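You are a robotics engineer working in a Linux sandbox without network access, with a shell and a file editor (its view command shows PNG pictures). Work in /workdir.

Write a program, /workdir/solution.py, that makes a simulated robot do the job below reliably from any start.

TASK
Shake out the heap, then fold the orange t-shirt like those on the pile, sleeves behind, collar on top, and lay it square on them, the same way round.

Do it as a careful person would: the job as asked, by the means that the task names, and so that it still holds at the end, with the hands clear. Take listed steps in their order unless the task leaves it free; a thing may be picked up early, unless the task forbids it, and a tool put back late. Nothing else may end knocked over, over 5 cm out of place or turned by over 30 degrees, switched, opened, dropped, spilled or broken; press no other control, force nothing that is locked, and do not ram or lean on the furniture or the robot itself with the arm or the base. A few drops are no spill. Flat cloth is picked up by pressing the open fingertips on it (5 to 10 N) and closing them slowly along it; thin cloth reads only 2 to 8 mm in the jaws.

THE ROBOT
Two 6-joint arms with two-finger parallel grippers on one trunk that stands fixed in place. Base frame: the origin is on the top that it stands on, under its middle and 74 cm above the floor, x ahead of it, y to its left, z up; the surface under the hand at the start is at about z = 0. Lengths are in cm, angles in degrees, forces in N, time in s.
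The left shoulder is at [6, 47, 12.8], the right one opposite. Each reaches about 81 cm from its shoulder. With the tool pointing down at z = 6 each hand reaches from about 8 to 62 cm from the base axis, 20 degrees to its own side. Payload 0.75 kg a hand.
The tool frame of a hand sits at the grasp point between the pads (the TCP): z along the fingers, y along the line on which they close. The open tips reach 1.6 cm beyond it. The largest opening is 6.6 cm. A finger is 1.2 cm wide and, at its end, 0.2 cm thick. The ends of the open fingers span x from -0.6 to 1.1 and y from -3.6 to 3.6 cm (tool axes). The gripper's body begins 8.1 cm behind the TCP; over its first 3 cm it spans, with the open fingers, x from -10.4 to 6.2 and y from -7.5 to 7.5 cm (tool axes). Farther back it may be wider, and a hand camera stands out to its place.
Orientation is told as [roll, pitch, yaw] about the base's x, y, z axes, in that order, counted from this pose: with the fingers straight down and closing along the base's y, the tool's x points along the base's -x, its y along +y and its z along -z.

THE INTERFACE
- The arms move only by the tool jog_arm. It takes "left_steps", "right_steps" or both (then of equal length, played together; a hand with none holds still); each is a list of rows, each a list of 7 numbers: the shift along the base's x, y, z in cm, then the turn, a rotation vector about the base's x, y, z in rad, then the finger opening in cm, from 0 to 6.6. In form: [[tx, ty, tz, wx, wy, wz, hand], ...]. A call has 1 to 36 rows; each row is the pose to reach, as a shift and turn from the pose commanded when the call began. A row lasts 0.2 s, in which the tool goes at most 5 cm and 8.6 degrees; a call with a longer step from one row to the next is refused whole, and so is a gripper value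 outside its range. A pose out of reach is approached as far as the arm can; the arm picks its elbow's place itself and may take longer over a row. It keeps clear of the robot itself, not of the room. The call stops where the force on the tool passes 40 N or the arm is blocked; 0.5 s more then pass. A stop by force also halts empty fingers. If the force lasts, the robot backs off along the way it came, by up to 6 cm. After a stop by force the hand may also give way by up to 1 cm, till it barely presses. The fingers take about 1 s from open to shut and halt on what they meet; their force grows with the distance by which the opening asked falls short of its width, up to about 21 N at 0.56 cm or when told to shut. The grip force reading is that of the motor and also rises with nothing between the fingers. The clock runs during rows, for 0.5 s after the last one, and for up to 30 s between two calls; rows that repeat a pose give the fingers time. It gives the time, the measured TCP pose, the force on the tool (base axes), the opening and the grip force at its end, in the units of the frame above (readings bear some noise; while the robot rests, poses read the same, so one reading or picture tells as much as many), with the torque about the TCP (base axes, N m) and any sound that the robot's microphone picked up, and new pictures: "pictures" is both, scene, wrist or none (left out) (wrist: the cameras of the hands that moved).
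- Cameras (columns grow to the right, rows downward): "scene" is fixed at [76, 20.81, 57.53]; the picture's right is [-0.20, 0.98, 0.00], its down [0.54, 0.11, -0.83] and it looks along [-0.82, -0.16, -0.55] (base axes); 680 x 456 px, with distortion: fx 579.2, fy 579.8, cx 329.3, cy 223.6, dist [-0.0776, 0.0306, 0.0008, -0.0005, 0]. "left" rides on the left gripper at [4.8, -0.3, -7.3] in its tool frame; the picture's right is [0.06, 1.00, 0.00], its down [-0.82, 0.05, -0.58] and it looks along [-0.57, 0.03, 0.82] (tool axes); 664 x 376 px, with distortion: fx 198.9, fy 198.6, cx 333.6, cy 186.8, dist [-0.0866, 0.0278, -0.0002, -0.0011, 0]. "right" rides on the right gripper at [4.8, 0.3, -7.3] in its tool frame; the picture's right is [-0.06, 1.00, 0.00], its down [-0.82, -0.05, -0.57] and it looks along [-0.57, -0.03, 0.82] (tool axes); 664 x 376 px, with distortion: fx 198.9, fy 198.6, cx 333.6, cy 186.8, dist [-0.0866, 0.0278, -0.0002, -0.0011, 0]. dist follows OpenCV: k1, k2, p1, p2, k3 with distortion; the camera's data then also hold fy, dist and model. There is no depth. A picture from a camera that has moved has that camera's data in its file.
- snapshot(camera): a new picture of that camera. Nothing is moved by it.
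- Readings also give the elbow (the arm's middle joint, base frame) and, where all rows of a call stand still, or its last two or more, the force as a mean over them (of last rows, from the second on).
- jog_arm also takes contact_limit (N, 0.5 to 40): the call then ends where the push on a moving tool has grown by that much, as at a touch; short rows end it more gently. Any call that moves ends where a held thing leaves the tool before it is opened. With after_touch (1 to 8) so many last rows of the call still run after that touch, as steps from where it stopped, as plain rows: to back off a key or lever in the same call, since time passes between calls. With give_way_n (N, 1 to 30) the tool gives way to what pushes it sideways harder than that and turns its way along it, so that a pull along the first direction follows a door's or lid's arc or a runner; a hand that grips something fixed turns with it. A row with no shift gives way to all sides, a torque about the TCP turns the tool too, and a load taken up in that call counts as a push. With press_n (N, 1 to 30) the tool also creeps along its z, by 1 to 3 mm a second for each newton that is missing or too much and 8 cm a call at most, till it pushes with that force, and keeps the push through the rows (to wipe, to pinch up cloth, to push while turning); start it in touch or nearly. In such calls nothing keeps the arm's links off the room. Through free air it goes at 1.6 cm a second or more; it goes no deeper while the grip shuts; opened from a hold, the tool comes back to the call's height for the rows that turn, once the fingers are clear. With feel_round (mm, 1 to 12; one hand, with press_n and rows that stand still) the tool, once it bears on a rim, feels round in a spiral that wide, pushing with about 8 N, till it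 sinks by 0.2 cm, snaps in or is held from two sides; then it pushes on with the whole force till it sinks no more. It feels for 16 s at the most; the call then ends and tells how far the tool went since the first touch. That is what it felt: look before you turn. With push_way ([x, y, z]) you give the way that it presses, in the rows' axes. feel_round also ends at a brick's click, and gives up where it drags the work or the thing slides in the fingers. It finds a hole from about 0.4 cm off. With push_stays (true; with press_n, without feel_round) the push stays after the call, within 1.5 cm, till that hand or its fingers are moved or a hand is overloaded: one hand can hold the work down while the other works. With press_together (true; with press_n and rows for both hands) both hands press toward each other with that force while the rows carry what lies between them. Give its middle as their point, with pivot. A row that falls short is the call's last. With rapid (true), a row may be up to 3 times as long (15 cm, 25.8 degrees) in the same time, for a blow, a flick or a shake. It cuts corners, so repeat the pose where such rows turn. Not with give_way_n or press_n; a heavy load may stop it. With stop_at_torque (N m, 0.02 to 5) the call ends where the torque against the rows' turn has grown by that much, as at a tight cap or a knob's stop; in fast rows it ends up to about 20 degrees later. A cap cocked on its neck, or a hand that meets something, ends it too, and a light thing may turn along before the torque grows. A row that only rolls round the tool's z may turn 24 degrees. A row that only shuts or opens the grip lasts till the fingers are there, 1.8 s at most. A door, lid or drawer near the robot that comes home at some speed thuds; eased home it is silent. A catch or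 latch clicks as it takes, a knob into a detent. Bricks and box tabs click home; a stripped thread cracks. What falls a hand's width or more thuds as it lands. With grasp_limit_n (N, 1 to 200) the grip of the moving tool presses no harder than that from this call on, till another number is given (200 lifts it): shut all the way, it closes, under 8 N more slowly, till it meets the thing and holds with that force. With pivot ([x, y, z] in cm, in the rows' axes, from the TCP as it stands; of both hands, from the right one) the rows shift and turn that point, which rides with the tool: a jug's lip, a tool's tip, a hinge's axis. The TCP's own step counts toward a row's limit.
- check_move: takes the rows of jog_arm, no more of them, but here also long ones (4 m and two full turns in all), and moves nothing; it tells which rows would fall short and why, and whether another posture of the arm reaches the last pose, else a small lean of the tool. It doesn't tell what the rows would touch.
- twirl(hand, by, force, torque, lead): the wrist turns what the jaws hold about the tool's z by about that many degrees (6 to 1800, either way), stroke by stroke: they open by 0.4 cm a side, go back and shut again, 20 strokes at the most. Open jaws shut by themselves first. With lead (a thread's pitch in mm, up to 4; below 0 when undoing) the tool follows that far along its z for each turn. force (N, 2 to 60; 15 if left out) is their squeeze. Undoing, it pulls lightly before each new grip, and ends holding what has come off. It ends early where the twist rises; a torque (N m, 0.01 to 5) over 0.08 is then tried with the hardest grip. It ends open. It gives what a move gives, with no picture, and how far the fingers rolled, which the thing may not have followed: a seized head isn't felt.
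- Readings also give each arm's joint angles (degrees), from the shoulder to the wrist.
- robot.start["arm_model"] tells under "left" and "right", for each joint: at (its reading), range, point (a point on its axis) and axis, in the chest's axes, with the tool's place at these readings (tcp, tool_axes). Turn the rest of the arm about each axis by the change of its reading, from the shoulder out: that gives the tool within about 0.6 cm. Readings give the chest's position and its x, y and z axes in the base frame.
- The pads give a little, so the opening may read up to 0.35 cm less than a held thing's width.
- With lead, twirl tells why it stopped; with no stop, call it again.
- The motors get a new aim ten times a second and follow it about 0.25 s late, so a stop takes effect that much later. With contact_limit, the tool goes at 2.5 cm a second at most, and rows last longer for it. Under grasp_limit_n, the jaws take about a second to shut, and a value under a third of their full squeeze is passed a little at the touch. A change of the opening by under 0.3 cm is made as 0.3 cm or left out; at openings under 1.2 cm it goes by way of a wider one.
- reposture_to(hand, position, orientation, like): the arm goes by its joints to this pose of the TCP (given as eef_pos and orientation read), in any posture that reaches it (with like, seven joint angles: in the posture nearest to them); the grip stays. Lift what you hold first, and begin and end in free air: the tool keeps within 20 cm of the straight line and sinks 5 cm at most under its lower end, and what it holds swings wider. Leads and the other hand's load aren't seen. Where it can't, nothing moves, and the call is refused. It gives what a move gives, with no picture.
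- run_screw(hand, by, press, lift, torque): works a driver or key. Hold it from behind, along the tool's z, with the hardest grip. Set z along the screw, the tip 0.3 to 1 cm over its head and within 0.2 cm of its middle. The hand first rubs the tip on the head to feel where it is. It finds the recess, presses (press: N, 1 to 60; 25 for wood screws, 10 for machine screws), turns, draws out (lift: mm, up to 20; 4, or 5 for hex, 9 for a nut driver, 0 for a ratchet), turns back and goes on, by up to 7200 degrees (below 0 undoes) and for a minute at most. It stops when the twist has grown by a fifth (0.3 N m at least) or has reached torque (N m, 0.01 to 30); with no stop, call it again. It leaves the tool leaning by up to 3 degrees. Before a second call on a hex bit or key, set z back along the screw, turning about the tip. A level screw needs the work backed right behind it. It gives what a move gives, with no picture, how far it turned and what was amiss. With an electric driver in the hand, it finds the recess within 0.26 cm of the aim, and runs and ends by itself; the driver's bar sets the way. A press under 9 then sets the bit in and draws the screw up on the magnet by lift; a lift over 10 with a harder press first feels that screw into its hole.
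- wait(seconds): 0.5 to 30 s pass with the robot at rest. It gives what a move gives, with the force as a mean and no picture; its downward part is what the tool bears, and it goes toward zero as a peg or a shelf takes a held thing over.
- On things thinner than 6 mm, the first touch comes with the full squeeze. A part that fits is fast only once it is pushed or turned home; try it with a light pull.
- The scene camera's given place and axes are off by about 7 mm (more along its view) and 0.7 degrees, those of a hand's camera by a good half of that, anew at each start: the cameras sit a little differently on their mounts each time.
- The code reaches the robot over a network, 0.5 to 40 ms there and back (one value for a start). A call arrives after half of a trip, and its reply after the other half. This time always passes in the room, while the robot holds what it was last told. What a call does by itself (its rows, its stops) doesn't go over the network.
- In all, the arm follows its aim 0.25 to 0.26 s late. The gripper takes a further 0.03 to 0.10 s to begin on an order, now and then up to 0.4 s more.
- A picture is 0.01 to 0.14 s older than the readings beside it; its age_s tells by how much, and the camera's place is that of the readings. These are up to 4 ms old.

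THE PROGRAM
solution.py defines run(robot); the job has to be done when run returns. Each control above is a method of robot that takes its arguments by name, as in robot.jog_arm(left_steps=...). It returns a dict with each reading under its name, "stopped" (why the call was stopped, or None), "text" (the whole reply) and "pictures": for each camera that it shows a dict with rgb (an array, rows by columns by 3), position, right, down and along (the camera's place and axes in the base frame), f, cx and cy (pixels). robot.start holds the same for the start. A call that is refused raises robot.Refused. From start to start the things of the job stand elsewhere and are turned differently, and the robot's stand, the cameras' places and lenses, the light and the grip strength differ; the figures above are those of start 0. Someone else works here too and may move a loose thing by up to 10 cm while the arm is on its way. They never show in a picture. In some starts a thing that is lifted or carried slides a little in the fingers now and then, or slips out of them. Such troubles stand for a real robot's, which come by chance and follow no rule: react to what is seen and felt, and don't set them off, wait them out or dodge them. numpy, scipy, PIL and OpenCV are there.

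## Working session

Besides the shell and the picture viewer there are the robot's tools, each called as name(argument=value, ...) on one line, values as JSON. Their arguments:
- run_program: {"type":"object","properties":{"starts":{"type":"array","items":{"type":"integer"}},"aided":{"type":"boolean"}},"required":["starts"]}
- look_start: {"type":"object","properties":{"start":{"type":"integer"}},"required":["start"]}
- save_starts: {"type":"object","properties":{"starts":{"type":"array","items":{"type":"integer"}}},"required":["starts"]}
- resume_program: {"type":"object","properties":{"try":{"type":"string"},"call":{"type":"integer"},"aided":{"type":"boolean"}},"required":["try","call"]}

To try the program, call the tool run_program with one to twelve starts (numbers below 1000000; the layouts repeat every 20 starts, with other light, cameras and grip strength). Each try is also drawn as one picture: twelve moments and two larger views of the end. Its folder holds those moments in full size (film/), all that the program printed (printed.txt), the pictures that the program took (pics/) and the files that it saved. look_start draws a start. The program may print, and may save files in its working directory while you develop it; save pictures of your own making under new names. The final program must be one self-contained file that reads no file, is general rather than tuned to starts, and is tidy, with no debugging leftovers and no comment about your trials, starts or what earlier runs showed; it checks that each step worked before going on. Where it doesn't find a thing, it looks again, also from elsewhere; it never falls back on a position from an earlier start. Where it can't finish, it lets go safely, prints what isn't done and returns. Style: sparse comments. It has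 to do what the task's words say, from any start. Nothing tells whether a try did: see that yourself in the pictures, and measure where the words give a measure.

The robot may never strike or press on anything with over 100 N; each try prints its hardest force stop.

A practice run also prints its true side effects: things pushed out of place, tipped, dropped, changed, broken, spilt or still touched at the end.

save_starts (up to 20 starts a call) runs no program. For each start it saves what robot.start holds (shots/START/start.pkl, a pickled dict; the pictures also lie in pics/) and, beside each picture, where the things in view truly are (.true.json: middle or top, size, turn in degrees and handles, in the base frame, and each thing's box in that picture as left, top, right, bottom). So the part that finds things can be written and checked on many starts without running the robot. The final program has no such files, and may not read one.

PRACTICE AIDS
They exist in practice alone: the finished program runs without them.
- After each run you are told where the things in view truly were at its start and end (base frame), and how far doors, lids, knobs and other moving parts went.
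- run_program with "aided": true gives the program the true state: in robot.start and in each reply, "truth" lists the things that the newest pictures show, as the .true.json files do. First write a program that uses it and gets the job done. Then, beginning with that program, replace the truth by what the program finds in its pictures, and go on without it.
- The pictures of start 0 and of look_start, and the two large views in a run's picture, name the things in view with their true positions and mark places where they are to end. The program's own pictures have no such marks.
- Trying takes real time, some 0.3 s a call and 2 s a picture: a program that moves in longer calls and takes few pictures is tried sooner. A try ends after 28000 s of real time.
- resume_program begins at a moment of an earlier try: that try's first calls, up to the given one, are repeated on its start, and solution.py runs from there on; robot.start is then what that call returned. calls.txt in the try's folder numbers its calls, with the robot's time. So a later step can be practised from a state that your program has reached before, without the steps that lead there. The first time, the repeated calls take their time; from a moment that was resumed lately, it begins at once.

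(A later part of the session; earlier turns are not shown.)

View /workdir/v/a.png

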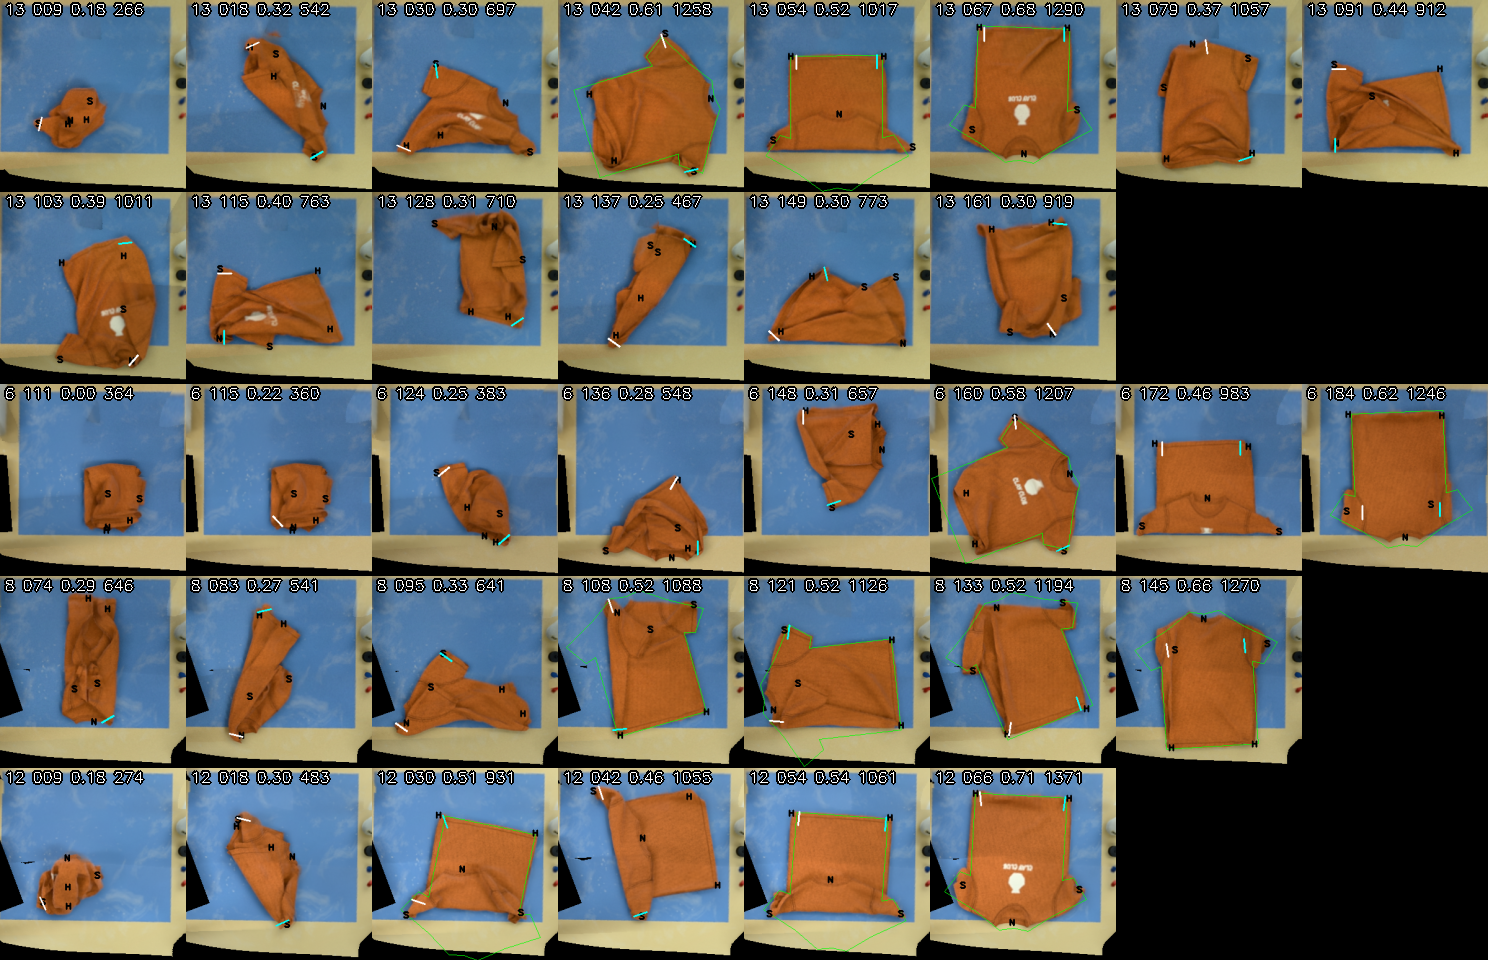

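```bash
cd /workdir && wc -l src/*.py && cat src/a_head.py src/b_arms.py
```

```text
   75 src/a_head.py
  179 src/b_arms.py
  263 src/c_eyes.py
   87 src/d_shape.py
  277 src/e_job.py
  102 src/f_steps.py
  186 src/g_fold.py
   89 src/y_dev.py
   13 src/z1.py
    5 src/z2.py
    9 src/z3.py
 1285 total
"""Shakes out the orange t-shirt, folds it and lays it on the pile of folded ones."""
import re
from collections import namedtuple
from contextlib import suppress
from itertools import permutations

import cv2
import numpy as np
from scipy.optimize import least_squares
from scipy.spatial import cKDTree
from scipy.spatial.transform import Rotation

HANDS = ('left', 'right')
SIDE = {'left': 1, 'right': -1}
OTHER = {'left': 'right', 'right': 'left'}
UP = np.array([0.0, 0.0, 1.0])
LAST_START = 1800  # s on the robot's clock; no new attempt is begun later


class Trouble(Exception):
    """A step did not work; the job goes on from a new look."""


class Slip(Trouble):
    """The jaws do not hold the cloth."""


class Lost(Trouble):
    """No part of the shirt lies free on the table."""


# ---------------------------------------------------------------- geometry

def unit(degrees):
    return np.array([np.cos(np.radians(degrees)), np.sin(np.radians(degrees))])


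def heading(d):
    return np.degrees(np.arctan2(d[1], d[0]))


def wrap(degrees, period=360):
    return (degrees + period / 2) % period - period / 2


def norm(v):
    return np.linalg.norm(v, axis=-1)


def at(xy, z):
    return np.array([xy[0], xy[1], z], float)


def place(pose, points):
    """From (along, across) of a pose (x, y, heading) to the base frame."""
    points = np.asarray(points, float)
    return pose[:2] + points[..., :1] * unit(pose[2]) + points[..., 1:] * unit(pose[2] + 90)


def within(pose, xy):
    d = np.asarray(xy, float) - pose[:2]
    return np.stack([d @ unit(pose[2]), d @ unit(pose[2] + 90)], -1)


def rectangle(pose, length, width):
    return place(pose, np.array([[-1, -1], [1, -1], [1, 1], [-1, 1]]) * [length / 2, width / 2])


def resample(polygon, gap):
    p = np.r_[polygon, polygon[:1]]
    s = np.r_[0, np.cumsum(norm(np.diff(p, axis=0)))]
    t = np.arange(0, s[-1], gap)
    return np.c_[np.interp(t, s, p[:, 0]), np.interp(t, s, p[:, 1])]


# ---------------------------------------------------------------- arms

SHOULDER = {h: np.array([6, 47 * SIDE[h], 12.8]) for h in HANDS}
UPPER_ARM, FOREARM, WRIST, LONGEST = 30.59, 30.0, 19.97, 76.0
FINGERS_DOWN = np.diag([-1.0, 1.0, -1.0])
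GRIPPER_BODY = np.array([[x, y, z] for x, y in ((-10.4, -3.5), (-10.4, 3.5), (6.2, -3.5), (6.2, 3.5),
                                                (-3, -7.5), (-3, 7.5), (3, -7.5), (3, 7.5)) for z in (-8.1, -12)])
TILTS = Rotation.from_rotvec([[0, 0, 0]] + [[*(np.radians(m) * unit(a)), 0] for m in range(2, 102, 2)
                                            for a in range(0, 360, 15)]).as_matrix()
Way = namedtuple('Way', 'position rotation opening rows', defaults=(None, None, None, 1))


def tool(yaw, lean=0):
    """Jaws level and across the direction yaw, the fingers leaning forward along it."""
    return Rotation.from_euler('ZY', [yaw, -lean], degrees=True).as_matrix() @ FINGERS_DOWN


def azimuth(hand, p):
    return heading(np.asarray(p)[:2] - SHOULDER[hand][:2])


def turn_between(A, B):
    return Rotation.from_matrix(B @ A.T).as_rotvec()


def blend(a, b, share):
    turn = Rotation.from_rotvec(turn_between(a.rotation, b.rotation) * share).as_matrix()
    return Way(a.position + (b.position - a.position) * share, turn @ a.rotation,
               a.opening + (b.opening - a.opening) * share)


def subdivide(stages, step, turn):
    """Rows of at most this step and turn through stages that each hold a Way for every moving hand."""
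    rows = stages[:1]
    for a, b in zip(stages, stages[1:]):
        n = max(max(norm(b[h].position - a[h].position) / step, b[h].rows,
                    np.degrees(norm(turn_between(a[h].rotation, b[h].rotation))) / turn) for h in b)
        n = int(np.ceil(n - 1e-6))
        rows += [{h: blend(a[h], b[h], i / n) for h in b} for i in range(1, n + 1)]
    return rows


class Arm:
    """The joints of one arm. They stand off their readings by offsets that the hand's camera reveals."""

    def __init__(self, hand):
        self.side, self.shoulder, self.offsets = SIDE[hand], SHOULDER[hand], np.zeros(6)

    def joints(self, p, R):
        w = p - WRIST * R[..., 2] - self.shoulder
        swing = np.arctan2(w[..., 1], w[..., 0])
        bend = np.arccos(np.clip((norm(w) ** 2 - UPPER_ARM ** 2 - FOREARM ** 2) / (2 * UPPER_ARM * FOREARM), -1, 1))
        rise = np.arctan2(norm(w[..., :2]), w[..., 2])
        rise -= np.arctan2(FOREARM * np.sin(bend), UPPER_ARM + FOREARM * np.cos(bend))
        M = Rotation.from_euler('ZY', np.stack([swing, rise + bend], -1)).inv().as_matrix() @ R
        twist, roll = np.arctan2(M[..., 1, 2], M[..., 0, 2]), np.arctan2(M[..., 2, 1], -M[..., 2, 0])
        return np.degrees(np.stack([swing, rise, bend, twist, np.arccos(np.clip(M[..., 2, 2], -1, 1)), roll], -1))

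    def pose(self, q):
        upper, fore = Rotation.from_euler('ZY', [[q[0], q[1]], [q[0], q[1] + q[2]]], degrees=True).as_matrix()
        R = fore @ Rotation.from_euler('ZYZ', q[3:], degrees=True).as_matrix()
        return self.shoulder + UPPER_ARM * upper[:, 2] + FOREARM * fore[:, 2] + WRIST * R[:, 2], R

    def as_true(self, p, R):
        return self.pose(self.joints(p, R) + self.offsets)

    def as_read(self, p, R):
        return self.pose(self.joints(p, R) - self.offsets)

    def can_take(self, p, R, margin=0.0, partner=None):
        """Which of the rotations R the arm can take at p, keeping to its side of a partner hand."""
        swing, rise, bend, twist, pitch, roll = (self.joints(p, R) - self.offsets).T
        good = (swing * self.side > margin - 75) & (rise < 77) & (bend > 22 + 6 * margin) & (bend < 158)
        good &= (np.abs(twist) < 100) & (pitch > 13) & (pitch < 120 - 2 * margin) & (np.abs(roll) < 165 - 10 * margin)
        if partner is not None:
            gap = (partner - p) * [1, 1, 0]
            good &= (gap @ R @ GRIPPER_BODY.T).max(1) < norm(gap) * (norm(gap) / 2 - 0.5 - 0.5 * min(margin, 1))
        return good

    def nearest_rotation(self, p, R, partner=None):
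        """R, leant as little as lets the arm reach p with room to spare; more is spared up high."""
        spare = np.clip((p[2] - 8) / 8, 0, 2.6)
        if self.can_take(p, R[None], spare, partner)[0]:
            return R
        tilted = R @ TILTS
        for margin in (spare, spare / 2, 0):
            good = self.can_take(p, tilted, margin, partner)
            if good.any():
                return tilted[good.argmax()]
        raise Trouble('a pose is out of reach')

    def halfway(self, a, b):
        """A stop between two Ways, if the wrist has to roll the long way round."""
        first, last = self.joints(*a[:2]), self.joints(*b[:2])
        if abs(last[5] - first[5]) > 150:
            return blend(a, b, 0.5)._replace(rotation=self.pose((first + last) / 2)[1])


class Arms:
    """Moves the hands by their true poses."""

    def __init__(self, robot):
        self.robot, self.reading = robot, robot.start
        self.arm = {h: Arm(h) for h in HANDS}
        self.opening = {h: min(6.6, self.width(h)) if self.width(h) > 2.4 else 0.0 for h in HANDS}

    def read(self, hand):
        turn = Rotation.from_euler('xyz', self.reading[hand + '_orientation'], degrees=True)
        return np.array(self.reading[hand + '_eef_pos'], float), turn.as_matrix() @ FINGERS_DOWN

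    def position(self, hand):
        return self.arm[hand].as_true(*self.read(hand))[0]

    def width(self, hand):
        return self.reading[hand + '_gripper_width']

    def plan(self, ways, step, turn):
        """The rows, as the robot reads poses, with the tools leant where the reach asks for it."""
        stages = [{h: Way(*self.arm[h].as_true(*self.read(h)), self.opening[h]) for h in ways}]
        for k in range(max(map(len, ways.values()))):
            last, stage = stages[-1], {}
            for h, way in ways.items():
                goal = way[k] if k < len(way) else Way()
                stage[h] = Way(*(old if new is None else new for old, new in zip(last[h], goal)))
                stage[h] = stage[h]._replace(position=np.array(stage[h].position, float))
            halves = {h: self.arm[h].halfway(last[h], stage[h]) for h in ways}
            if any(halves.values()):
                stages.append({h: halves[h] or blend(last[h], stage[h], 0.5) for h in ways})
            stages.append(stage)
        rows = []
        for row in subdivide(stages, 0.96 * step, 0.92 * turn)[1:]:
            rows.append({})
            for h, (p, R, opening, _) in row.items():
                if norm(p - stages[0][h].position) > 0.01:
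                    R = self.arm[h].nearest_rotation(p, R, row[OTHER[h]].position if len(row) == 2 else None)
                rows[-1][h] = Way(*self.arm[h].as_read(p, R), opening)
        return rows

    def play(self, rows, step, turn, options):
        """Runs rows till one falls short; gives those that are left."""
        start = {h: Way(*self.read(h), self.opening[h]) for h in rows[0]}
        rows = subdivide([start] + rows, step, turn)[1:]
        while rows:
            part, rows = rows[:36], rows[36:]
            steps = {h + '_steps': [[*map(float, r[h].position - start[h].position),
                                     *map(float, turn_between(start[h].rotation, r[h].rotation)),
                                     float(np.clip(r[h].opening, 0, 6.6))] for r in part] for h in start}
            try:
                self.reading = self.robot.jog_arm(**steps, **options)
            except self.robot.Refused as refusal:
                raise Trouble(str(refusal))
            start = part[-1]
            self.opening.update({h: way.opening for h, way in start.items()})
            if self.reading['stopped']:
                raise (Slip if 'left the tool' in self.reading['stopped'] else Trouble)(self.reading['stopped'])
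            short = re.search(r'out of reach.*?row (\d+)', self.reading['text'])
            if short:
                rest = part[int(short.group(1)):] + rows
                return rest[len(rest) > 1:]

    def move(self, ways, step=4.7, **options):
        """Takes each hand through its list of Ways."""
        turn = 25 if options.get('rapid') else 8.5
        rows = self.plan(ways, step, turn)
        for _ in range(3):
            rows = self.play(rows, step, turn, options)
            if not rows:
                return self.reading
        raise Trouble('a pose is out of reach')

    def shift(self, shifts, **options):
        return self.move({h: [Way(self.position(h) + d)] for h, d in shifts.items()}, **options)

    def reposture(self, hand, position):
        """Frees an arm that its rows no longer move, by way of its joints."""
        with suppress(self.robot.Refused):
            self.reading = self.robot.reposture_to(hand=hand, position=list(map(float, position)), orientation=[0, 0, 0])
```

```bash
cd /workdir && cat src/c_eyes.py src/d_shape.py
```

```text
# ---------------------------------------------------------------- cameras

def square(n):
    return np.ones((n, n), np.uint8)


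def grow(mask, kernel):
    return cv2.dilate(mask.astype(np.uint8), kernel) > 0


def shrink(mask, kernel):
    return cv2.erode(mask.astype(np.uint8), kernel) > 0


def large_parts(mask, least):
    _, labels, stats, _ = cv2.connectedComponentsWithStats(mask.astype(np.uint8))
    return (stats[:, cv2.CC_STAT_AREA] > least)[labels] & mask


class View:
    """A picture with its colour classes and a camera pose that can be corrected."""

    def __init__(self, picture, arm=None, tool_pose=None):
        self.arm, self.tool_pose = arm, tool_pose
        self.rgb = np.ascontiguousarray(picture['rgb'])
        axes = np.array([picture['right'], picture['down'], picture['along']], float).T
        self.told = np.array(picture['position'], float), Rotation.from_matrix(axes).as_matrix()
        self.correct(np.zeros(6))
        self.K = np.array([[picture['f'], 0, picture['cx']], [0, picture.get('fy', picture['f']), picture['cy']], [0, 0, 1.0]])
        self.dist = np.array(picture.get('dist', [0] * 5), float)
        colour = cv2.GaussianBlur(self.rgb.astype(np.float32), (0, 0), 0.7)
        hue, sat, val = cv2.split(cv2.cvtColor(colour, cv2.COLOR_RGB2HSV))
        dark = (val < 40) | ((val < 75) & (sat < 0.35))
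        blue = (hue > 198) & (hue < 232) & (sat > 0.22) & ~dark
        table = (hue > 33) & (hue < 62) & (sat > 0.2) & (sat < 0.62) & (val > 70)
        self.orange = (hue > 10) & (hue < 31.5) & (sat > 0.52) & ~dark
        self.white = (sat < 0.3) & (val > 130) & ((hue < 100) | (sat < 0.12))
        grey = dark | (((val < 56) | ((sat < 0.66) & (val < 72)) | ((sat < 0.4) & (val < 125))) & ~blue & ~table)
        self.clear = ~grow(large_parts(grow(shrink(grey, square(3)), square(3)), 1500), square(13))
        blueness = (colour[..., 2] + 2) / (colour[..., 0] + colour[..., 2] + 4)
        self.rim = self.mat_rim(large_parts(blue, 400), table, self.orange | dark, blueness)

    def expected(self):
        """The camera's pose by the readings and by what is known of its arm's offsets."""
        if not self.arm:
            return self.told
        p, R = self.arm.as_true(*self.tool_pose)
        turn = R @ self.tool_pose[1].T
        return p + turn @ (self.told[0] - self.tool_pose[0]), turn @ self.told[1]

    def correct(self, error, pose=None):
        p, R = pose or self.expected()
        self.p, self.R = p + error[3:], Rotation.from_rotvec(error[:3]).as_matrix() @ R

    def mat_rim(self, mat, table, other, tone):
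        """Rays, in the camera's axes, to the border between the mat and the table."""
        near = grow(mat, square(11))
        if (near & table).sum() < 50:
            return np.zeros((0, 3))
        level = (np.median(tone[mat]) + np.median(tone[near & table])) / 2
        inner = (tone > level) & near
        edge = inner & ~shrink(inner, square(3)) & ~grow(other, square(7))
        edge &= grow(shrink(mat, square(3)), square(7)) & grow(shrink(table, square(3)), square(7))
        v, u = np.nonzero(edge)
        if len(u) < 20:
            return np.zeros((0, 3))
        pick = np.linspace(0, len(u) - 1, min(len(u), 300)).astype(int)
        u, v = u[pick], v[pick]
        slope = np.stack([g[v, u] for g in np.gradient(tone)[::-1]], 1)
        offset = slope * ((level - tone[v, u]) / (norm(slope) ** 2 + 1e-6))[:, None]
        pixels = np.c_[u, v] + np.clip(offset, -1.5, 1.5)
        xy = cv2.undistortPointsIter(pixels.reshape(-1, 1, 2), self.K, self.dist, None, None, (3, 30, 1e-6))
        rays = np.c_[xy.reshape(-1, 2), np.ones(len(u))]
        return rays / norm(rays)[:, None]

    def project(self, points):
        q = (points - self.p) @ self.R
        depth = np.maximum(q[..., 2], 1e-3)
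        x, y = q[..., 0] / depth, q[..., 1] / depth
        r2 = np.minimum(x * x + y * y, 25)
        k1, k2, p1, p2, k3 = self.dist
        radial = 1 + r2 * (k1 + r2 * (k2 + r2 * k3))
        u = self.K[0, 0] * (x * radial + 2 * p1 * x * y + p2 * (r2 + 2 * x * x)) + self.K[0, 2]
        v = self.K[1, 1] * (y * radial + p1 * (r2 + 2 * y * y) + 2 * p2 * x * y) + self.K[1, 2]
        return np.clip(u, -1e4, 1e4).astype(np.float32), np.clip(v, -1e4, 1e4).astype(np.float32)


def rim_error(view, mat):
    """Angle from each rim ray to the nearest side of the mat (x, y, heading, length, width)."""
    corners = np.c_[rectangle(mat, *mat[3:]), np.zeros(4)] - view.p
    normals = np.cross(np.roll(corners, -1, 0), corners)
    return (view.rim @ view.R.T @ (normals / norm(normals)[:, None]).T).min(1)


def calibrate(views, mat=None, doubt=0.8):
    """Corrects the cameras' poses by the mat's rim; a mat that isn't given is found as well."""
    known = mat is not None
    if not known:
        rim = []
        for view in views:
            rays = view.rim @ view.R.T
            rays = rays[rays[:, 2] < -0.4]
            rim.append((view.p - rays * (view.p[2] / rays[:, 2:]))[:, :2])
        rim = np.concatenate(rim)
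        if len(rim) < 200:
            raise Trouble('the mat is not in view')
        low, high = np.percentile(rim, [4, 96], 0)
        mat = np.r_[(low + high) / 2, 0, high - low]
    doubts = [np.repeat([np.radians(doubt if view.arm else 0.5), 0.5], 3) for view in views]
    prior = np.r_[np.full(5, 1e10 if known else 1e-2), np.concatenate(doubts) ** -2.0]
    poses = {view: view.expected() for view in views}
    first = np.r_[mat, np.zeros(6 * len(views))]
    x = first.copy()

    def error(view, y):
        view.correct(y[5:], poses[view])
        return rim_error(view, y[:5])

    for scale in [0.06] * 4 + [0.02] * 4 + [0.006] * 3 + [0.002] * 3:
        H, g = np.diag(prior), prior * (x - first)
        for i, view in enumerate(views):
            k = np.r_[0:5, 5 + 6 * i:11 + 6 * i]
            r = error(view, x[k])
            J = np.array([error(view, x[k] + d) - r for d in np.eye(11) * 1e-5]).T * 1e5
            weight = 0.2 / min(scale, 0.006) ** 2 / (1 + (r / scale) ** 2) ** 2
            H[np.ix_(k, k)] += J.T @ (J * weight[:, None])
            g[k] += J.T @ (weight * r)
        x -= np.linalg.solve(H, g)
    for view, found in zip(views, x[5:].reshape(-1, 6)):
        view.correct(found)
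    return x[:5]


def fit_offsets(arm, views):
    """Gives an arm the joint offsets that best explain the corrected poses of its camera."""
    def misfit(offsets):
        arm.offsets = offsets
        poses = [(view, *view.expected()) for view in views if view.arm is arm]
        errors = [np.r_[(p - view.p) / 0.3, np.degrees(turn_between(R, view.R)) / 0.4] for view, p, R in poses]
        return np.concatenate(errors + [offsets / [1.2, 0.7, 0.7, 5, 3, 3]])

    arm.offsets = least_squares(misfit, arm.offsets + 0.1).x


# ---------------------------------------------------------------- the table from above

CELL = 0.2
GX, GY = np.meshgrid(np.arange(72, -2, -CELL), np.arange(62, -44, -CELL), indexing='ij')
Block = namedtuple('Block', 'pose length width height')


def to_xy(cells):
    return np.array([GX[0, 0], GY[0, 0]]) - np.asarray(cells, float)[..., ::-1] * CELL


def to_cells(xy):
    return ((np.array([GX[0, 0], GY[0, 0]]) - xy) / CELL)[..., ::-1]


def disc(radius):
    n = 2 * round(radius / CELL) + 1
    return cv2.getStructuringElement(cv2.MORPH_ELLIPSE, (n, n))


def filled(polygon):
    mask = np.zeros(GX.shape, np.uint8)
    cv2.fillPoly(mask, [np.round(to_cells(polygon) * 8).astype(np.int32)], 1, shift=3)
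    return mask > 0


def area(mask):
    return mask.sum() * CELL ** 2


def points(mask):
    return np.c_[GX[mask], GY[mask]]


def outline(mask, gap=0.5):
    """Counter-clockwise points round the largest part of a mask."""
    contour = max(cv2.findContours(mask.astype(np.uint8), cv2.RETR_EXTERNAL, cv2.CHAIN_APPROX_NONE)[0], key=len)
    xy = to_xy(contour[:, 0])
    return resample(np.mean([np.roll(xy, k, 0) for k in range(-2, 3)], 0), gap)


def parts(mask):
    """The larger parts of a mask with their holes filled, largest first."""
    contours = cv2.findContours(mask.astype(np.uint8), cv2.RETR_EXTERNAL, cv2.CHAIN_APPROX_NONE)[0]
    found = [filled(to_xy(c[:, 0])) for c in contours if cv2.contourArea(c) * CELL ** 2 > 50]
    return sorted(found, key=area, reverse=True)


def warp(view, z):
    layers = np.dstack([view.orange, view.white, view.clear]).astype(np.float32)
    return cv2.remap(layers, *view.project(np.dstack([GX, GY, np.full_like(GX, z)])), cv2.INTER_LINEAR)


def hidden_by(view, pile, z):
    foot = rectangle(pile.pose, pile.length + 2.5, pile.width + 3)
    top = view.p[:2] + (foot - view.p[:2]) * (view.p[2] - z) / (view.p[2] - pile.height)
    return filled(cv2.convexHull(np.r_[foot, top].astype(np.float32))[:, 0])


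def from_above(views, z, pile=None):
    """The orange things on the plane z and the white print, from the steepest views."""
    total, shares = np.zeros(GX.shape), np.zeros(GX.shape + (2,))
    for view in views:
        layers = warp(view, z)
        seen = layers[..., 2] > 0.99
        if pile:
            seen &= ~hidden_by(view, pile, z)
        height = view.p[2] - z
        steep = height ** 2 / (height ** 2 + (GX - view.p[0]) ** 2 + (GY - view.p[1]) ** 2)
        inside = cv2.distanceTransform(seen.astype(np.uint8), cv2.DIST_L2, 3)
        weight = np.minimum(inside / 10, 1) * steep ** 6 / height ** 2
        total += weight
        shares += layers[..., :2] * weight[..., None]
    orange, white = np.moveaxis(shares, 2, 0) / np.maximum(total, 1e-15)
    cloth = grow(shrink(orange > 0.5, disc(0.3)), disc(0.3))
    cloth |= (orange + white > 0.5) & shrink(grow(cloth, disc(4)), disc(4))
    cloth = shrink(grow(cloth, disc(0.3)), disc(0.3))
    return parts(cloth), white > 0.4


def block_round(mask, angle, height):
    """The least rectangle round a mask, headed as near to the given angle as can be."""
    centre, sides, found = cv2.minAreaRect(outline(mask).astype(np.float32))
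    turned = angle + wrap(found - angle, 90)
    length, width = sides if abs(wrap(turned - found, 180)) < 45 else sides[::-1]
    return Block(np.r_[centre, wrap(turned)], length, width, height)


def fill_of(mask, block):
    return area(mask) / (block.length * block.width)


def pile_in(views, height):
    """The pile, if in view: the orange rectangle with a print on it. The print lies away from the collar."""
    things, white = from_above(views, height)
    found = []
    for thing in things:
        for core in parts(shrink(thing, disc(4))):
            top = thing & grow(core, disc(5.5))
            mark = white & shrink(top, disc(0.6))
            if area(mark) > 8 and area(top) < 680:
                block = block_round(top, heading(points(top).mean(0) - points(mark).mean(0)), height)
                found.append((fill_of(top, block), block))
    fill, pile = max(found, key=lambda f: f[0], default=(0, None))
    return pile if fill > 0.78 else None


def print_height(views, pile):
    """The height at which two views see the pile's print at the same place."""
    top = filled(rectangle(pile.pose, pile.length - 3, pile.width - 5))
    marks = [(warp(view, pile.height)[..., 1] > 0.4) & top for view in views]
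    if min(map(area, marks)) < 8:
        return pile.height
    spots = [points(mark).mean(0) for mark in marks]
    slopes = [(view.p[:2] - spot) / (view.p[2] - pile.height) for view, spot in zip(views, spots)]
    d = slopes[0] - slopes[1]
    return pile.height + np.clip((spots[1] - spots[0]) @ d / (d @ d), -3, 3)


# ---------------------------------------------------------------- the shirt's shape

# Neck, collar, shoulder, cuff (two corners), armpit and hem, as (toward the collar, across).
HALF_PATTERN = np.array([[21, 0], [21.8, 4.7], [16.3, 12.5], [10.5, 23], [3.8, 18.3], [4.8, 14.8], [-21.8, 14.8]])
# What must be covered before folding: the sleeves' ends and the hem's corners may be turned in.
HALF_CORE = np.array([[19, 0], [20, 4.7], [15.2, 11.5], [11, 14.5], [4, 13], [-16, 13], [-19.5, 9]])
PATTERN, CORE = (np.r_[half, half[:0:-1] * [1, -1]] for half in (HALF_PATTERN, HALF_CORE))


def match_pattern(mask):
    """The pose in which the flat shirt's outline best fits round the mask, and how well (1: wholly)."""
    coarse = cv2.resize(mask.astype(np.float32), None, fx=0.25, fy=0.25, interpolation=cv2.INTER_AREA)
    cell, r = 4 * CELL, 40
    best = (-np.inf, None)
    for angle in range(0, 360, 4):
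        shape = np.zeros((2 * r + 1, 2 * r + 1), np.uint8)
        corners = r - place(np.array([0, 0, angle]), PATTERN)[:, ::-1] / cell
        cv2.fillPoly(shape, [np.round(corners * 8).astype(np.int32)], 255, cv2.LINE_AA, 3)
        shape = shape.astype(np.float32) / 255
        soft = cv2.GaussianBlur(shape, (0, 0), 1.5)
        edges = -cv2.Laplacian(soft, cv2.CV_32F)
        kernel = edges / (edges * shape).sum() + np.minimum(2 * soft, 1) * cell ** 2 / 500
        scores = cv2.filter2D(coarse, -1, kernel, borderType=cv2.BORDER_CONSTANT) - area(mask) / 500
        _, score, _, where = cv2.minMaxLoc(scores)
        if score > best[0]:
            best = score, np.r_[to_xy(np.array(where) * 4 + 1.5), angle]
    score, pose = best
    model = resample(PATTERN, 0.25)
    normals = (np.roll(model, -1, 0) - np.roll(model, 1, 0))[:, ::-1] * [1, -1]
    normals /= norm(normals)[:, None]
    tree, seen = cKDTree(model), outline(mask, 1.0)
    for _ in range(6):
        q = within(pose, seen)
        distance, i = tree.query(q)
        n, weight = normals[i], 1 / (1 + (distance / 1.5) ** 2) ** 2
        J = np.c_[n, q[:, 0] * n[:, 1] - q[:, 1] * n[:, 0]]
        e = np.linalg.solve(J.T @ (J * weight[:, None]) + np.diag([0.5, 0.5, 50]), J.T @ (weight * ((q - model[i]) * n).sum(1)))
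        pose = np.r_[place(pose, e[:2]), wrap(pose[2] + np.degrees(e[2]))]
    return pose, score


Tip = namedtuple('Tip', 'point inward angle')


def tips(mask):
    """The corners of a mask's outline, and plain points of its edges between them."""
    o = outline(mask)
    before, after = np.roll(o, 8, 0) - o, np.roll(o, -8, 0) - o
    angle = (heading(before.T) - heading(after.T)) % 360
    found, free = [], angle < 200
    for i in np.argsort(angle):
        if free[i]:
            found.append(Tip(o[i], unit(heading(after[i]) + angle[i] / 2), angle[i]))
            free[(i + np.arange(-9, 10)) % len(o)] = False
    return found


def flaws(mask, pose):
    """The area that the flat shirt would cover and doesn't (the collar's counts more), and the area beyond it."""
    bare = within(pose, points(filled(place(pose, CORE)) & ~mask))
    missing = np.where((bare[:, 0] > 10) & (np.abs(bare[:, 1]) < 8), 4, 1).sum() * CELL ** 2
    return missing, area(mask & ~grow(filled(place(pose, PATTERN)), disc(2.5)))


def hems(mask):
    """The corners of straight edges that are as long as the hem and have square sides."""
    found, rim = [tip for tip in tips(mask) if tip.angle < 130], outline(mask)
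    for a, b in permutations(found, 2):
        length = norm(b.point - a.point)
        if 25 < length < 32:
            pose = np.r_[(a.point + b.point) / 2, heading(b.point - a.point) + 90]
            along, across = within(pose, rim).T
            edge, sides = (np.abs(across) < length / 2 - 4) & (along < 18), (along > 4) & (along < 17)
            if edge.any() and sides.any() and along.min() > -2.5 and np.abs(along[edge]).max() < 3.2 \
                    and np.abs(np.abs(across[sides]) - length / 2 - 0.7).max() < 2.7:
                yield a, b


def extent(mask, pose, axis, where):
    """The least and the greatest reach of a mask along one axis of a pose, at a place on the other axis."""
    q = within(pose, points(mask))
    line = q[np.abs(q[:, 1 - axis] - where) < 0.8, axis]
    if not len(line):
        raise Trouble('the shirt does not lie as it should')
    return np.percentile(line, [0.5, 99.5])
```

```bash
cd /workdir && cat src/e_job.py
```

```text
# ---------------------------------------------------------------- looking and handling

STANCE_ANGLES = np.array([(yaw, lean) for yaw in range(-180, 180, 6) for lean in (-24, -12, 0, 8, 16, 24, 30, 36, 42)])
STANCES = np.array([tool(*angles) for angles in STANCE_ANGLES])
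Touch = namedtuple('Touch', 'point rotation cost')
Sight = namedtuple('Sight', 'mask face_up')


class Workplace:
    """Where the mat, the pile and the shirt are."""

    def __init__(self, robot):
        self.arms = Arms(robot)
        self.mat = self.pile = self.home = None
        self.lane = self.skew = 0.0

    def look(self, spots, inward=0, lean=0):
        ways = {h: [Way(spot, tool(-inward * SIDE[h], lean), 6.6)] for h, spot in spots.items()}
        pictures = self.arms.move(ways, pictures='wrist')['pictures']
        return [View(pictures[h], self.arms.arm[h], self.arms.read(h)) for h in spots]

    def look_over_mat(self):
        stops = [{'left': (25, self.lane + 14, 32), 'right': (18, self.lane - 14, 31)},
                 {'left': (41, self.lane + 14, 24), 'right': (46, self.lane - 14, 24)}]
        return [view for stop in stops[::1 if self.arms.position('left')[0] < 33 else -1] for view in self.look(stop)]

    def find_places(self):
        views = [View(self.arms.robot.snapshot(camera='scene')['pictures']['scene'])] + self.look_over_mat()
        views += self.look({h: (35, 14 * SIDE[h], 24) for h in HANDS}, 90, 30)
        for doubt in (4, 1, 0.6, 0.6):
            self.mat = calibrate(views, doubt=doubt)
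            for arm in self.arms.arm.values():
                fit_offsets(arm, views)
        above = self.find_pile()
        aside = self.look({'left': at(self.pile.pose[:2] - [7, 16], 30)})
        calibrate(aside, self.mat)
        self.pile = pile_in(above, print_height(above + aside, self.pile)) or self.pile

    def look_at(self, spot):
        views = self.look({'left': at(np.subtract(spot, [7, 0]), 37)})
        calibrate(views, self.mat)
        return views

    def find_pile(self):
        """Looks for the pile till it lies right under the camera; gives that view."""
        elsewhere = [(30, 34), (32, 18), (30, 46), (40, 32), (22, 28)]
        spot = self.pile.pose[:2] if self.pile else elsewhere.pop(0)
        for _ in range(9):
            views = self.look_at(spot)
            pile = pile_in(views, self.pile.height if self.pile else 4.0)
            if pile and norm(pile.pose[:2] - spot) < 4.5:
                self.pile = self.pile._replace(pose=pile.pose) if self.pile else pile
                return views
            if not pile and not elsewhere:
                break
            spot = pile.pose[:2] if pile else elsewhere.pop(0)
        raise Trouble('the pile is not in view')

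    def survey(self, z=0.6):
        views = self.look_over_mat()
        calibrate(views, self.mat)
        things, white = from_above(views, z, self.pile)
        beside_pile = filled(rectangle(self.pile.pose, self.pile.length + 4.5, self.pile.width + 5))
        if any(area(thing & beside_pile) > 8 for thing in things) or len(things) > 1:
            with suppress(Trouble):
                self.find_pile()
                things, white = from_above(views, z, self.pile)
        if not things:
            raise Lost('the shirt is not in view')
        return Sight(things[0], area(white & shrink(things[0], disc(1))) > 6)


class Hands(Workplace):
    """Ways to handle cloth."""

    def parked(self, hand):
        return [Way(at(self.arms.position(hand), max(self.arms.position(hand)[2], 16))),
                Way((28, self.lane + 36 * SIDE[hand], 28), tool(-20 * SIDE[hand]))]

    def stance(self, hand, xy, yaw, partner=None, period=360, strict=1.0):
        """The best way to set a hand's tips on the cloth at xy, facing about yaw; None if there is none."""
        arm, spot = self.arms.arm[hand], at(xy, 0.3)
        partner = None if partner is None else at(partner, 0)
        good = arm.can_take(spot + UP, STANCES, 1, partner) & arm.can_take(spot + 7 * UP, STANCES, 0.3, partner)
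        body = spot + (GRIPPER_BODY - [0, 0, 1.6]) @ STANCES.transpose(0, 2, 1)
        across = within(self.mat, body[..., :2])[..., 1]
        beside = ((across < -self.mat[4] / 2 - 0.5) & (body[..., 2] < 9.5)) | ((across > self.mat[4] / 2 - 1) & (body[..., 2] < 6.5))
        good &= ~beside.any(1)
        cost = strict * np.abs(wrap(STANCE_ANGLES[:, 0] - yaw, period)) + 0.6 * np.abs(STANCE_ANGLES[:, 1])
        cost += 0.1 * np.abs(wrap(STANCE_ANGLES[:, 0] - azimuth(hand, xy)))
        best = np.where(good, cost, np.inf).argmin()
        return Touch(np.array(xy, float), STANCES[best], cost[best]) if good[best] else None

    def facing(self, p, q, strict=1.0):
        """Touches for both hands at two points, facing each other; None if they can't be had."""
        options = []
        for left, right in ((p, q), (q, p)):
            if left[1] > right[1] - 3:
                pair = {'left': self.stance('left', left, heading(right - left), right, strict=strict),
                        'right': self.stance('right', right, heading(left - right), left, strict=strict)}
                if all(pair.values()):
                    options.append(pair)
        return min(options, key=lambda pair: sum(t.cost for t in pair.values()), default=None)

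    def set_down(self, touches, opening, height=0.6):
        if not touches or not all(touches.values()):
            raise Trouble('the shirt is out of reach')
        ways = {h: self.parked(h) for h in HANDS}
        for h, t in touches.items():
            above = at(t.point, height) - 1.6 * t.rotation[:, 2]
            ways[h] = [Way(at(self.arms.position(h), max(self.arms.position(h)[2], 12))),
                       Way(above + 10 * UP, t.rotation, opening), Way(above)]
        self.arms.move(ways)

    def pinch(self, touches, opening=4.5, height=0.6):
        for push in (5, 8):
            self.set_down(touches, opening, height)
            for _ in range(3):
                with suppress(Slip):  # cloth that gathers in the closing jaws can pass for a slip
                    self.arms.move({h: [Way(rows=2), Way(opening=0, rows=5), Way()] for h in touches},
                                   press_n=push, grasp_limit_n=6)
                    break
            with suppress(Slip):
                self.arms.shift({h: 3 * UP for h in touches}, step=1.6)
            if all(map(self.holds, touches)):
                return
            self.arms.move({h: [Way(at(self.arms.position(h), height + 2)), Way(opening=opening)] for h in touches})
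        raise Slip('the jaws catch no cloth')

    def holds(self, hand):
        return self.arms.opening[hand] < 1 and self.arms.width(hand) > 0.07

    def check_grip(self, hands):
        if not all(map(self.holds, hands)):
            raise Slip('the shirt slipped out of the jaws')

    def let_go(self, wipes):
        """Opens the jaws, wipes the cloth off them the given way and rises."""
        ways = {}
        for h, wipe in wipes.items():
            p = self.arms.position(h)
            ways[h] = [Way(opening=3), Way(p + at(wipe, 0.6), rows=3), Way(p + at(wipe, 12))]
        self.arms.move(ways)

    def stroke(self, touches, runs, height=0.8):
        """Slides the open fingertips along the cloth with a light push."""
        self.set_down(touches, 3, height)
        self.arms.move({h: [Way(rows=3), Way(self.arms.position(h) + at(run, 0))] for h, run in runs.items()},
                       step=1.2, press_n=3)
        self.arms.shift({h: 10 * UP for h in touches})

    def carry_over(self, goals, rise):
        """Takes what the hands hold over an arc to these points and leaves it there."""
        ways, wipes = {}, {}
        for h, goal in goals.items():
            p = self.arms.position(h)
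            d, angles = goal - p, np.linspace(0, np.pi, 11)[1:]
            ways[h] = [Way(p + d * (1 - np.cos(t)) / 2 + UP * rise * norm(d) / 2 * np.sin(t)) for t in angles]
            wipes[h] = 2.5 * unit(heading(d))
        self.arms.move(ways)
        self.check_grip(goals)
        self.let_go(wipes)

    def shake(self, hands):
        ways = {h: [Way(self.arms.position(h) - depth * UP) for depth in (10, 10, 0, 0) * 2] for h in hands}
        self.arms.move(ways, step=14, rapid=True)
        self.check_grip(hands)

    def abreast(self, half, stops, line=None, **options):
        """Both hands, this far to either side of a line (else the lane), go through stops of (along, z, lean)."""
        line = np.array([0, self.lane, 0]) if line is None else line
        self.arms.move({h: [Way(at(place(line, [a, half * SIDE[h]]), z), tool(line[2] - 86 * SIDE[h], lean))
                            for a, z, lean in stops] for h in HANDS}, **options)

    def span(self):
        return norm(self.arms.position('left') - self.arms.position('right'))

    def stretch(self):
        """Draws the hands apart till the cloth between them is taut."""
        for turn in range(8):
            hand, before = HANDS[turn % 2], self.span()
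            self.arms.move({hand: [Way(rows=8)]}, press_n=2, push_way=[0, SIDE[hand], 0])
            if self.span() < before + 1.8 or self.span() > 44:
                break

    def shake_out(self, hand, touch, height=0.6):
        """Lifts the shirt by one point, shakes it and draws it out along the mat's diagonal."""
        self.pinch({hand: touch}, height=height)
        side = SIDE[hand]
        top, far = (34, self.lane + 14 * side, 52), (58, self.lane + 14 * side, 45)
        near = (17, side * max(side * self.lane - 12, -12), 3.5)
        self.arms.move({hand: [Way(self.arms.position(hand) + 20 * UP), Way(top, tool(azimuth(hand, top), 60))]})
        self.shake([hand])
        self.arms.move({hand: [Way(far), Way(rows=2), Way(near, tool(-100 * side, 28))]})
        self.let_go({hand: np.zeros(2)})
        return np.array([near[:2], near[:2]])

    def spread(self, touches, outward):
        """Lifts the shirt by two points, shakes it taut and draws it down along the lane, to the robot or outward."""
        self.pinch(touches)
        half = self.span() / 2 - 0.3
        self.arms.shift({h: 9 * UP for h in HANDS})
        self.abreast(half, [(30, 46, 55)])
        self.check_grip(HANDS)
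        self.stretch()
        half = self.span() / 2 - 0.3
        self.abreast(half, [(30, 46, 55)])
        self.shake(HANDS)
        start, end, top = (62, 20, 38) if half > 16.2 else (10, 56.5, 43) if outward else (62, 14, 43)
        way = np.sign(end - start)
        start = min(start, 6 + np.sqrt(LONGEST ** 2 - (47 + abs(self.lane) - half) ** 2 - (44 - SHOULDER['left'][2]) ** 2))
        self.abreast(half, [(start, 44, 55)] * 3 + [(start, top, 50), (end - 5 * way, 4.5, 16), (end, 2.4, 16)])
        held = np.array([self.arms.position(h)[:2] for h in HANDS])
        self.let_go({h: np.array([2 * way, 0.8 * SIDE[h]]) for h in HANDS})
        return held

    def put_down(self):
        """Leaves whatever the hands hold on the mat, and raises them."""
        for _ in range(3):
            holding = [h for h in HANDS if self.holds(h)]
            with suppress(Trouble):
                if holding:
                    self.arms.move({h: [Way(at(self.arms.position(h), 34))] for h in HANDS})
                    self.abreast(np.clip(self.span() / 2, 7, 12), [(44, 30, 40), (24, 5, 28)],
                                 np.array([0, self.lane - 4 * SIDE[holding[0]] * (len(holding) == 1) - 2, 0]))
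                self.arms.move({h: [Way(opening=4), Way(at(self.arms.position(h), 24))] for h in HANDS})
                return
        for h in HANDS:
            self.arms.reposture(h, (30, self.lane + 20 * SIDE[h], 24))

    def push_pile(self, goal):
        """One push toward a pose, with the left hand's open fingers against a side of the pile."""
        pose = self.pile.pose
        self.home = pose if self.home is None else self.home
        d, turn = goal[:2] - pose[:2], wrap(goal[2] - pose[2])
        side = np.sign(d @ unit(pose[2] + 90))
        inward, pushes = pose[2] + 90 * side, np.ceil(norm(d) / 13)
        aside = np.clip(wrap(heading(d) - inward) - turn / 2, -25, 25)
        slant = np.clip(aside, -10, 10)
        run = np.clip(d @ unit(inward + turn / 2 + aside) / pushes, 1.5, 13)
        steer = np.clip(turn / 2 + 2 * (aside - slant) if pushes > 1 else turn + aside - slant, -1.6 * run, 1.6 * run)
        contact = np.array([-self.pile.width / 2 - 1, np.clip(-0.1 * slant - 2.2 * steer / run, -5, 5) - 0.7 * side])
        before, after = np.r_[pose[:2], inward], np.r_[pose[:2] + run * unit(inward + steer / 2 + slant), inward + steer]
        yaw, lean, start = pose[2] - 90 - self.skew, -9 * side, place(before, contact - [3.5, 0])
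        with suppress(Trouble):
            self.arms.move({'right': self.parked('right'),
                            'left': [Way(at(start, 16), tool(yaw, lean), 6.6), Way(at(start, 3))]})
            self.arms.move({'left': [Way(at(place(before, contact), 2.9)),
                                     Way(at(place(after, contact), 2.9), tool(yaw + steer, lean))]}, step=1.2)
            self.pile = self.pile._replace(pose=np.r_[after[:2], pose[2] + steer])
        back, meant = self.arms.position('left') - at(2.5 * unit(inward + steer), 0), self.pile.pose[2]
        self.arms.move({'left': [Way(back), Way(at(back, 18))]})
        self.find_pile()
        self.skew = np.clip(self.skew + 0.6 * wrap(self.pile.pose[2] - meant), -8, 8)

    def slide_pile(self, goal, retreat):
        """Pushes the pile to a pose; where it arrives askew, it takes a new run from the side of retreat."""
        for _ in range(10):
            along, across = within(goal, self.pile.pose[:2])
            if abs(across) > 1.8:
                self.push_pile(goal)
            elif abs(along) > 2.6 or abs(wrap(goal[2] - self.pile.pose[2])) > 13:
                self.push_pile(np.r_[place(goal, [0, 11 * retreat]), goal[2]])
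            else:
                return
        raise Trouble('the pile could not be slid into place')

    def make_room(self):
        """Chooses the lane on which the shirt is worked, and slides the pile off it if need be."""
        edge = lambda: rectangle(*self.pile[:3])[:, 1].min()
        lack = self.mat[1] - 3.5 + 23 - edge()
        if lack > 4:
            with suppress(Trouble):
                self.find_pile()
                self.slide_pile(self.pile.pose + [0, lack + 2, 0], 1)
        self.lane = np.clip(min(0, edge() - 24.5), self.mat[1] - 3.5, self.mat[1] + 3.5)
```

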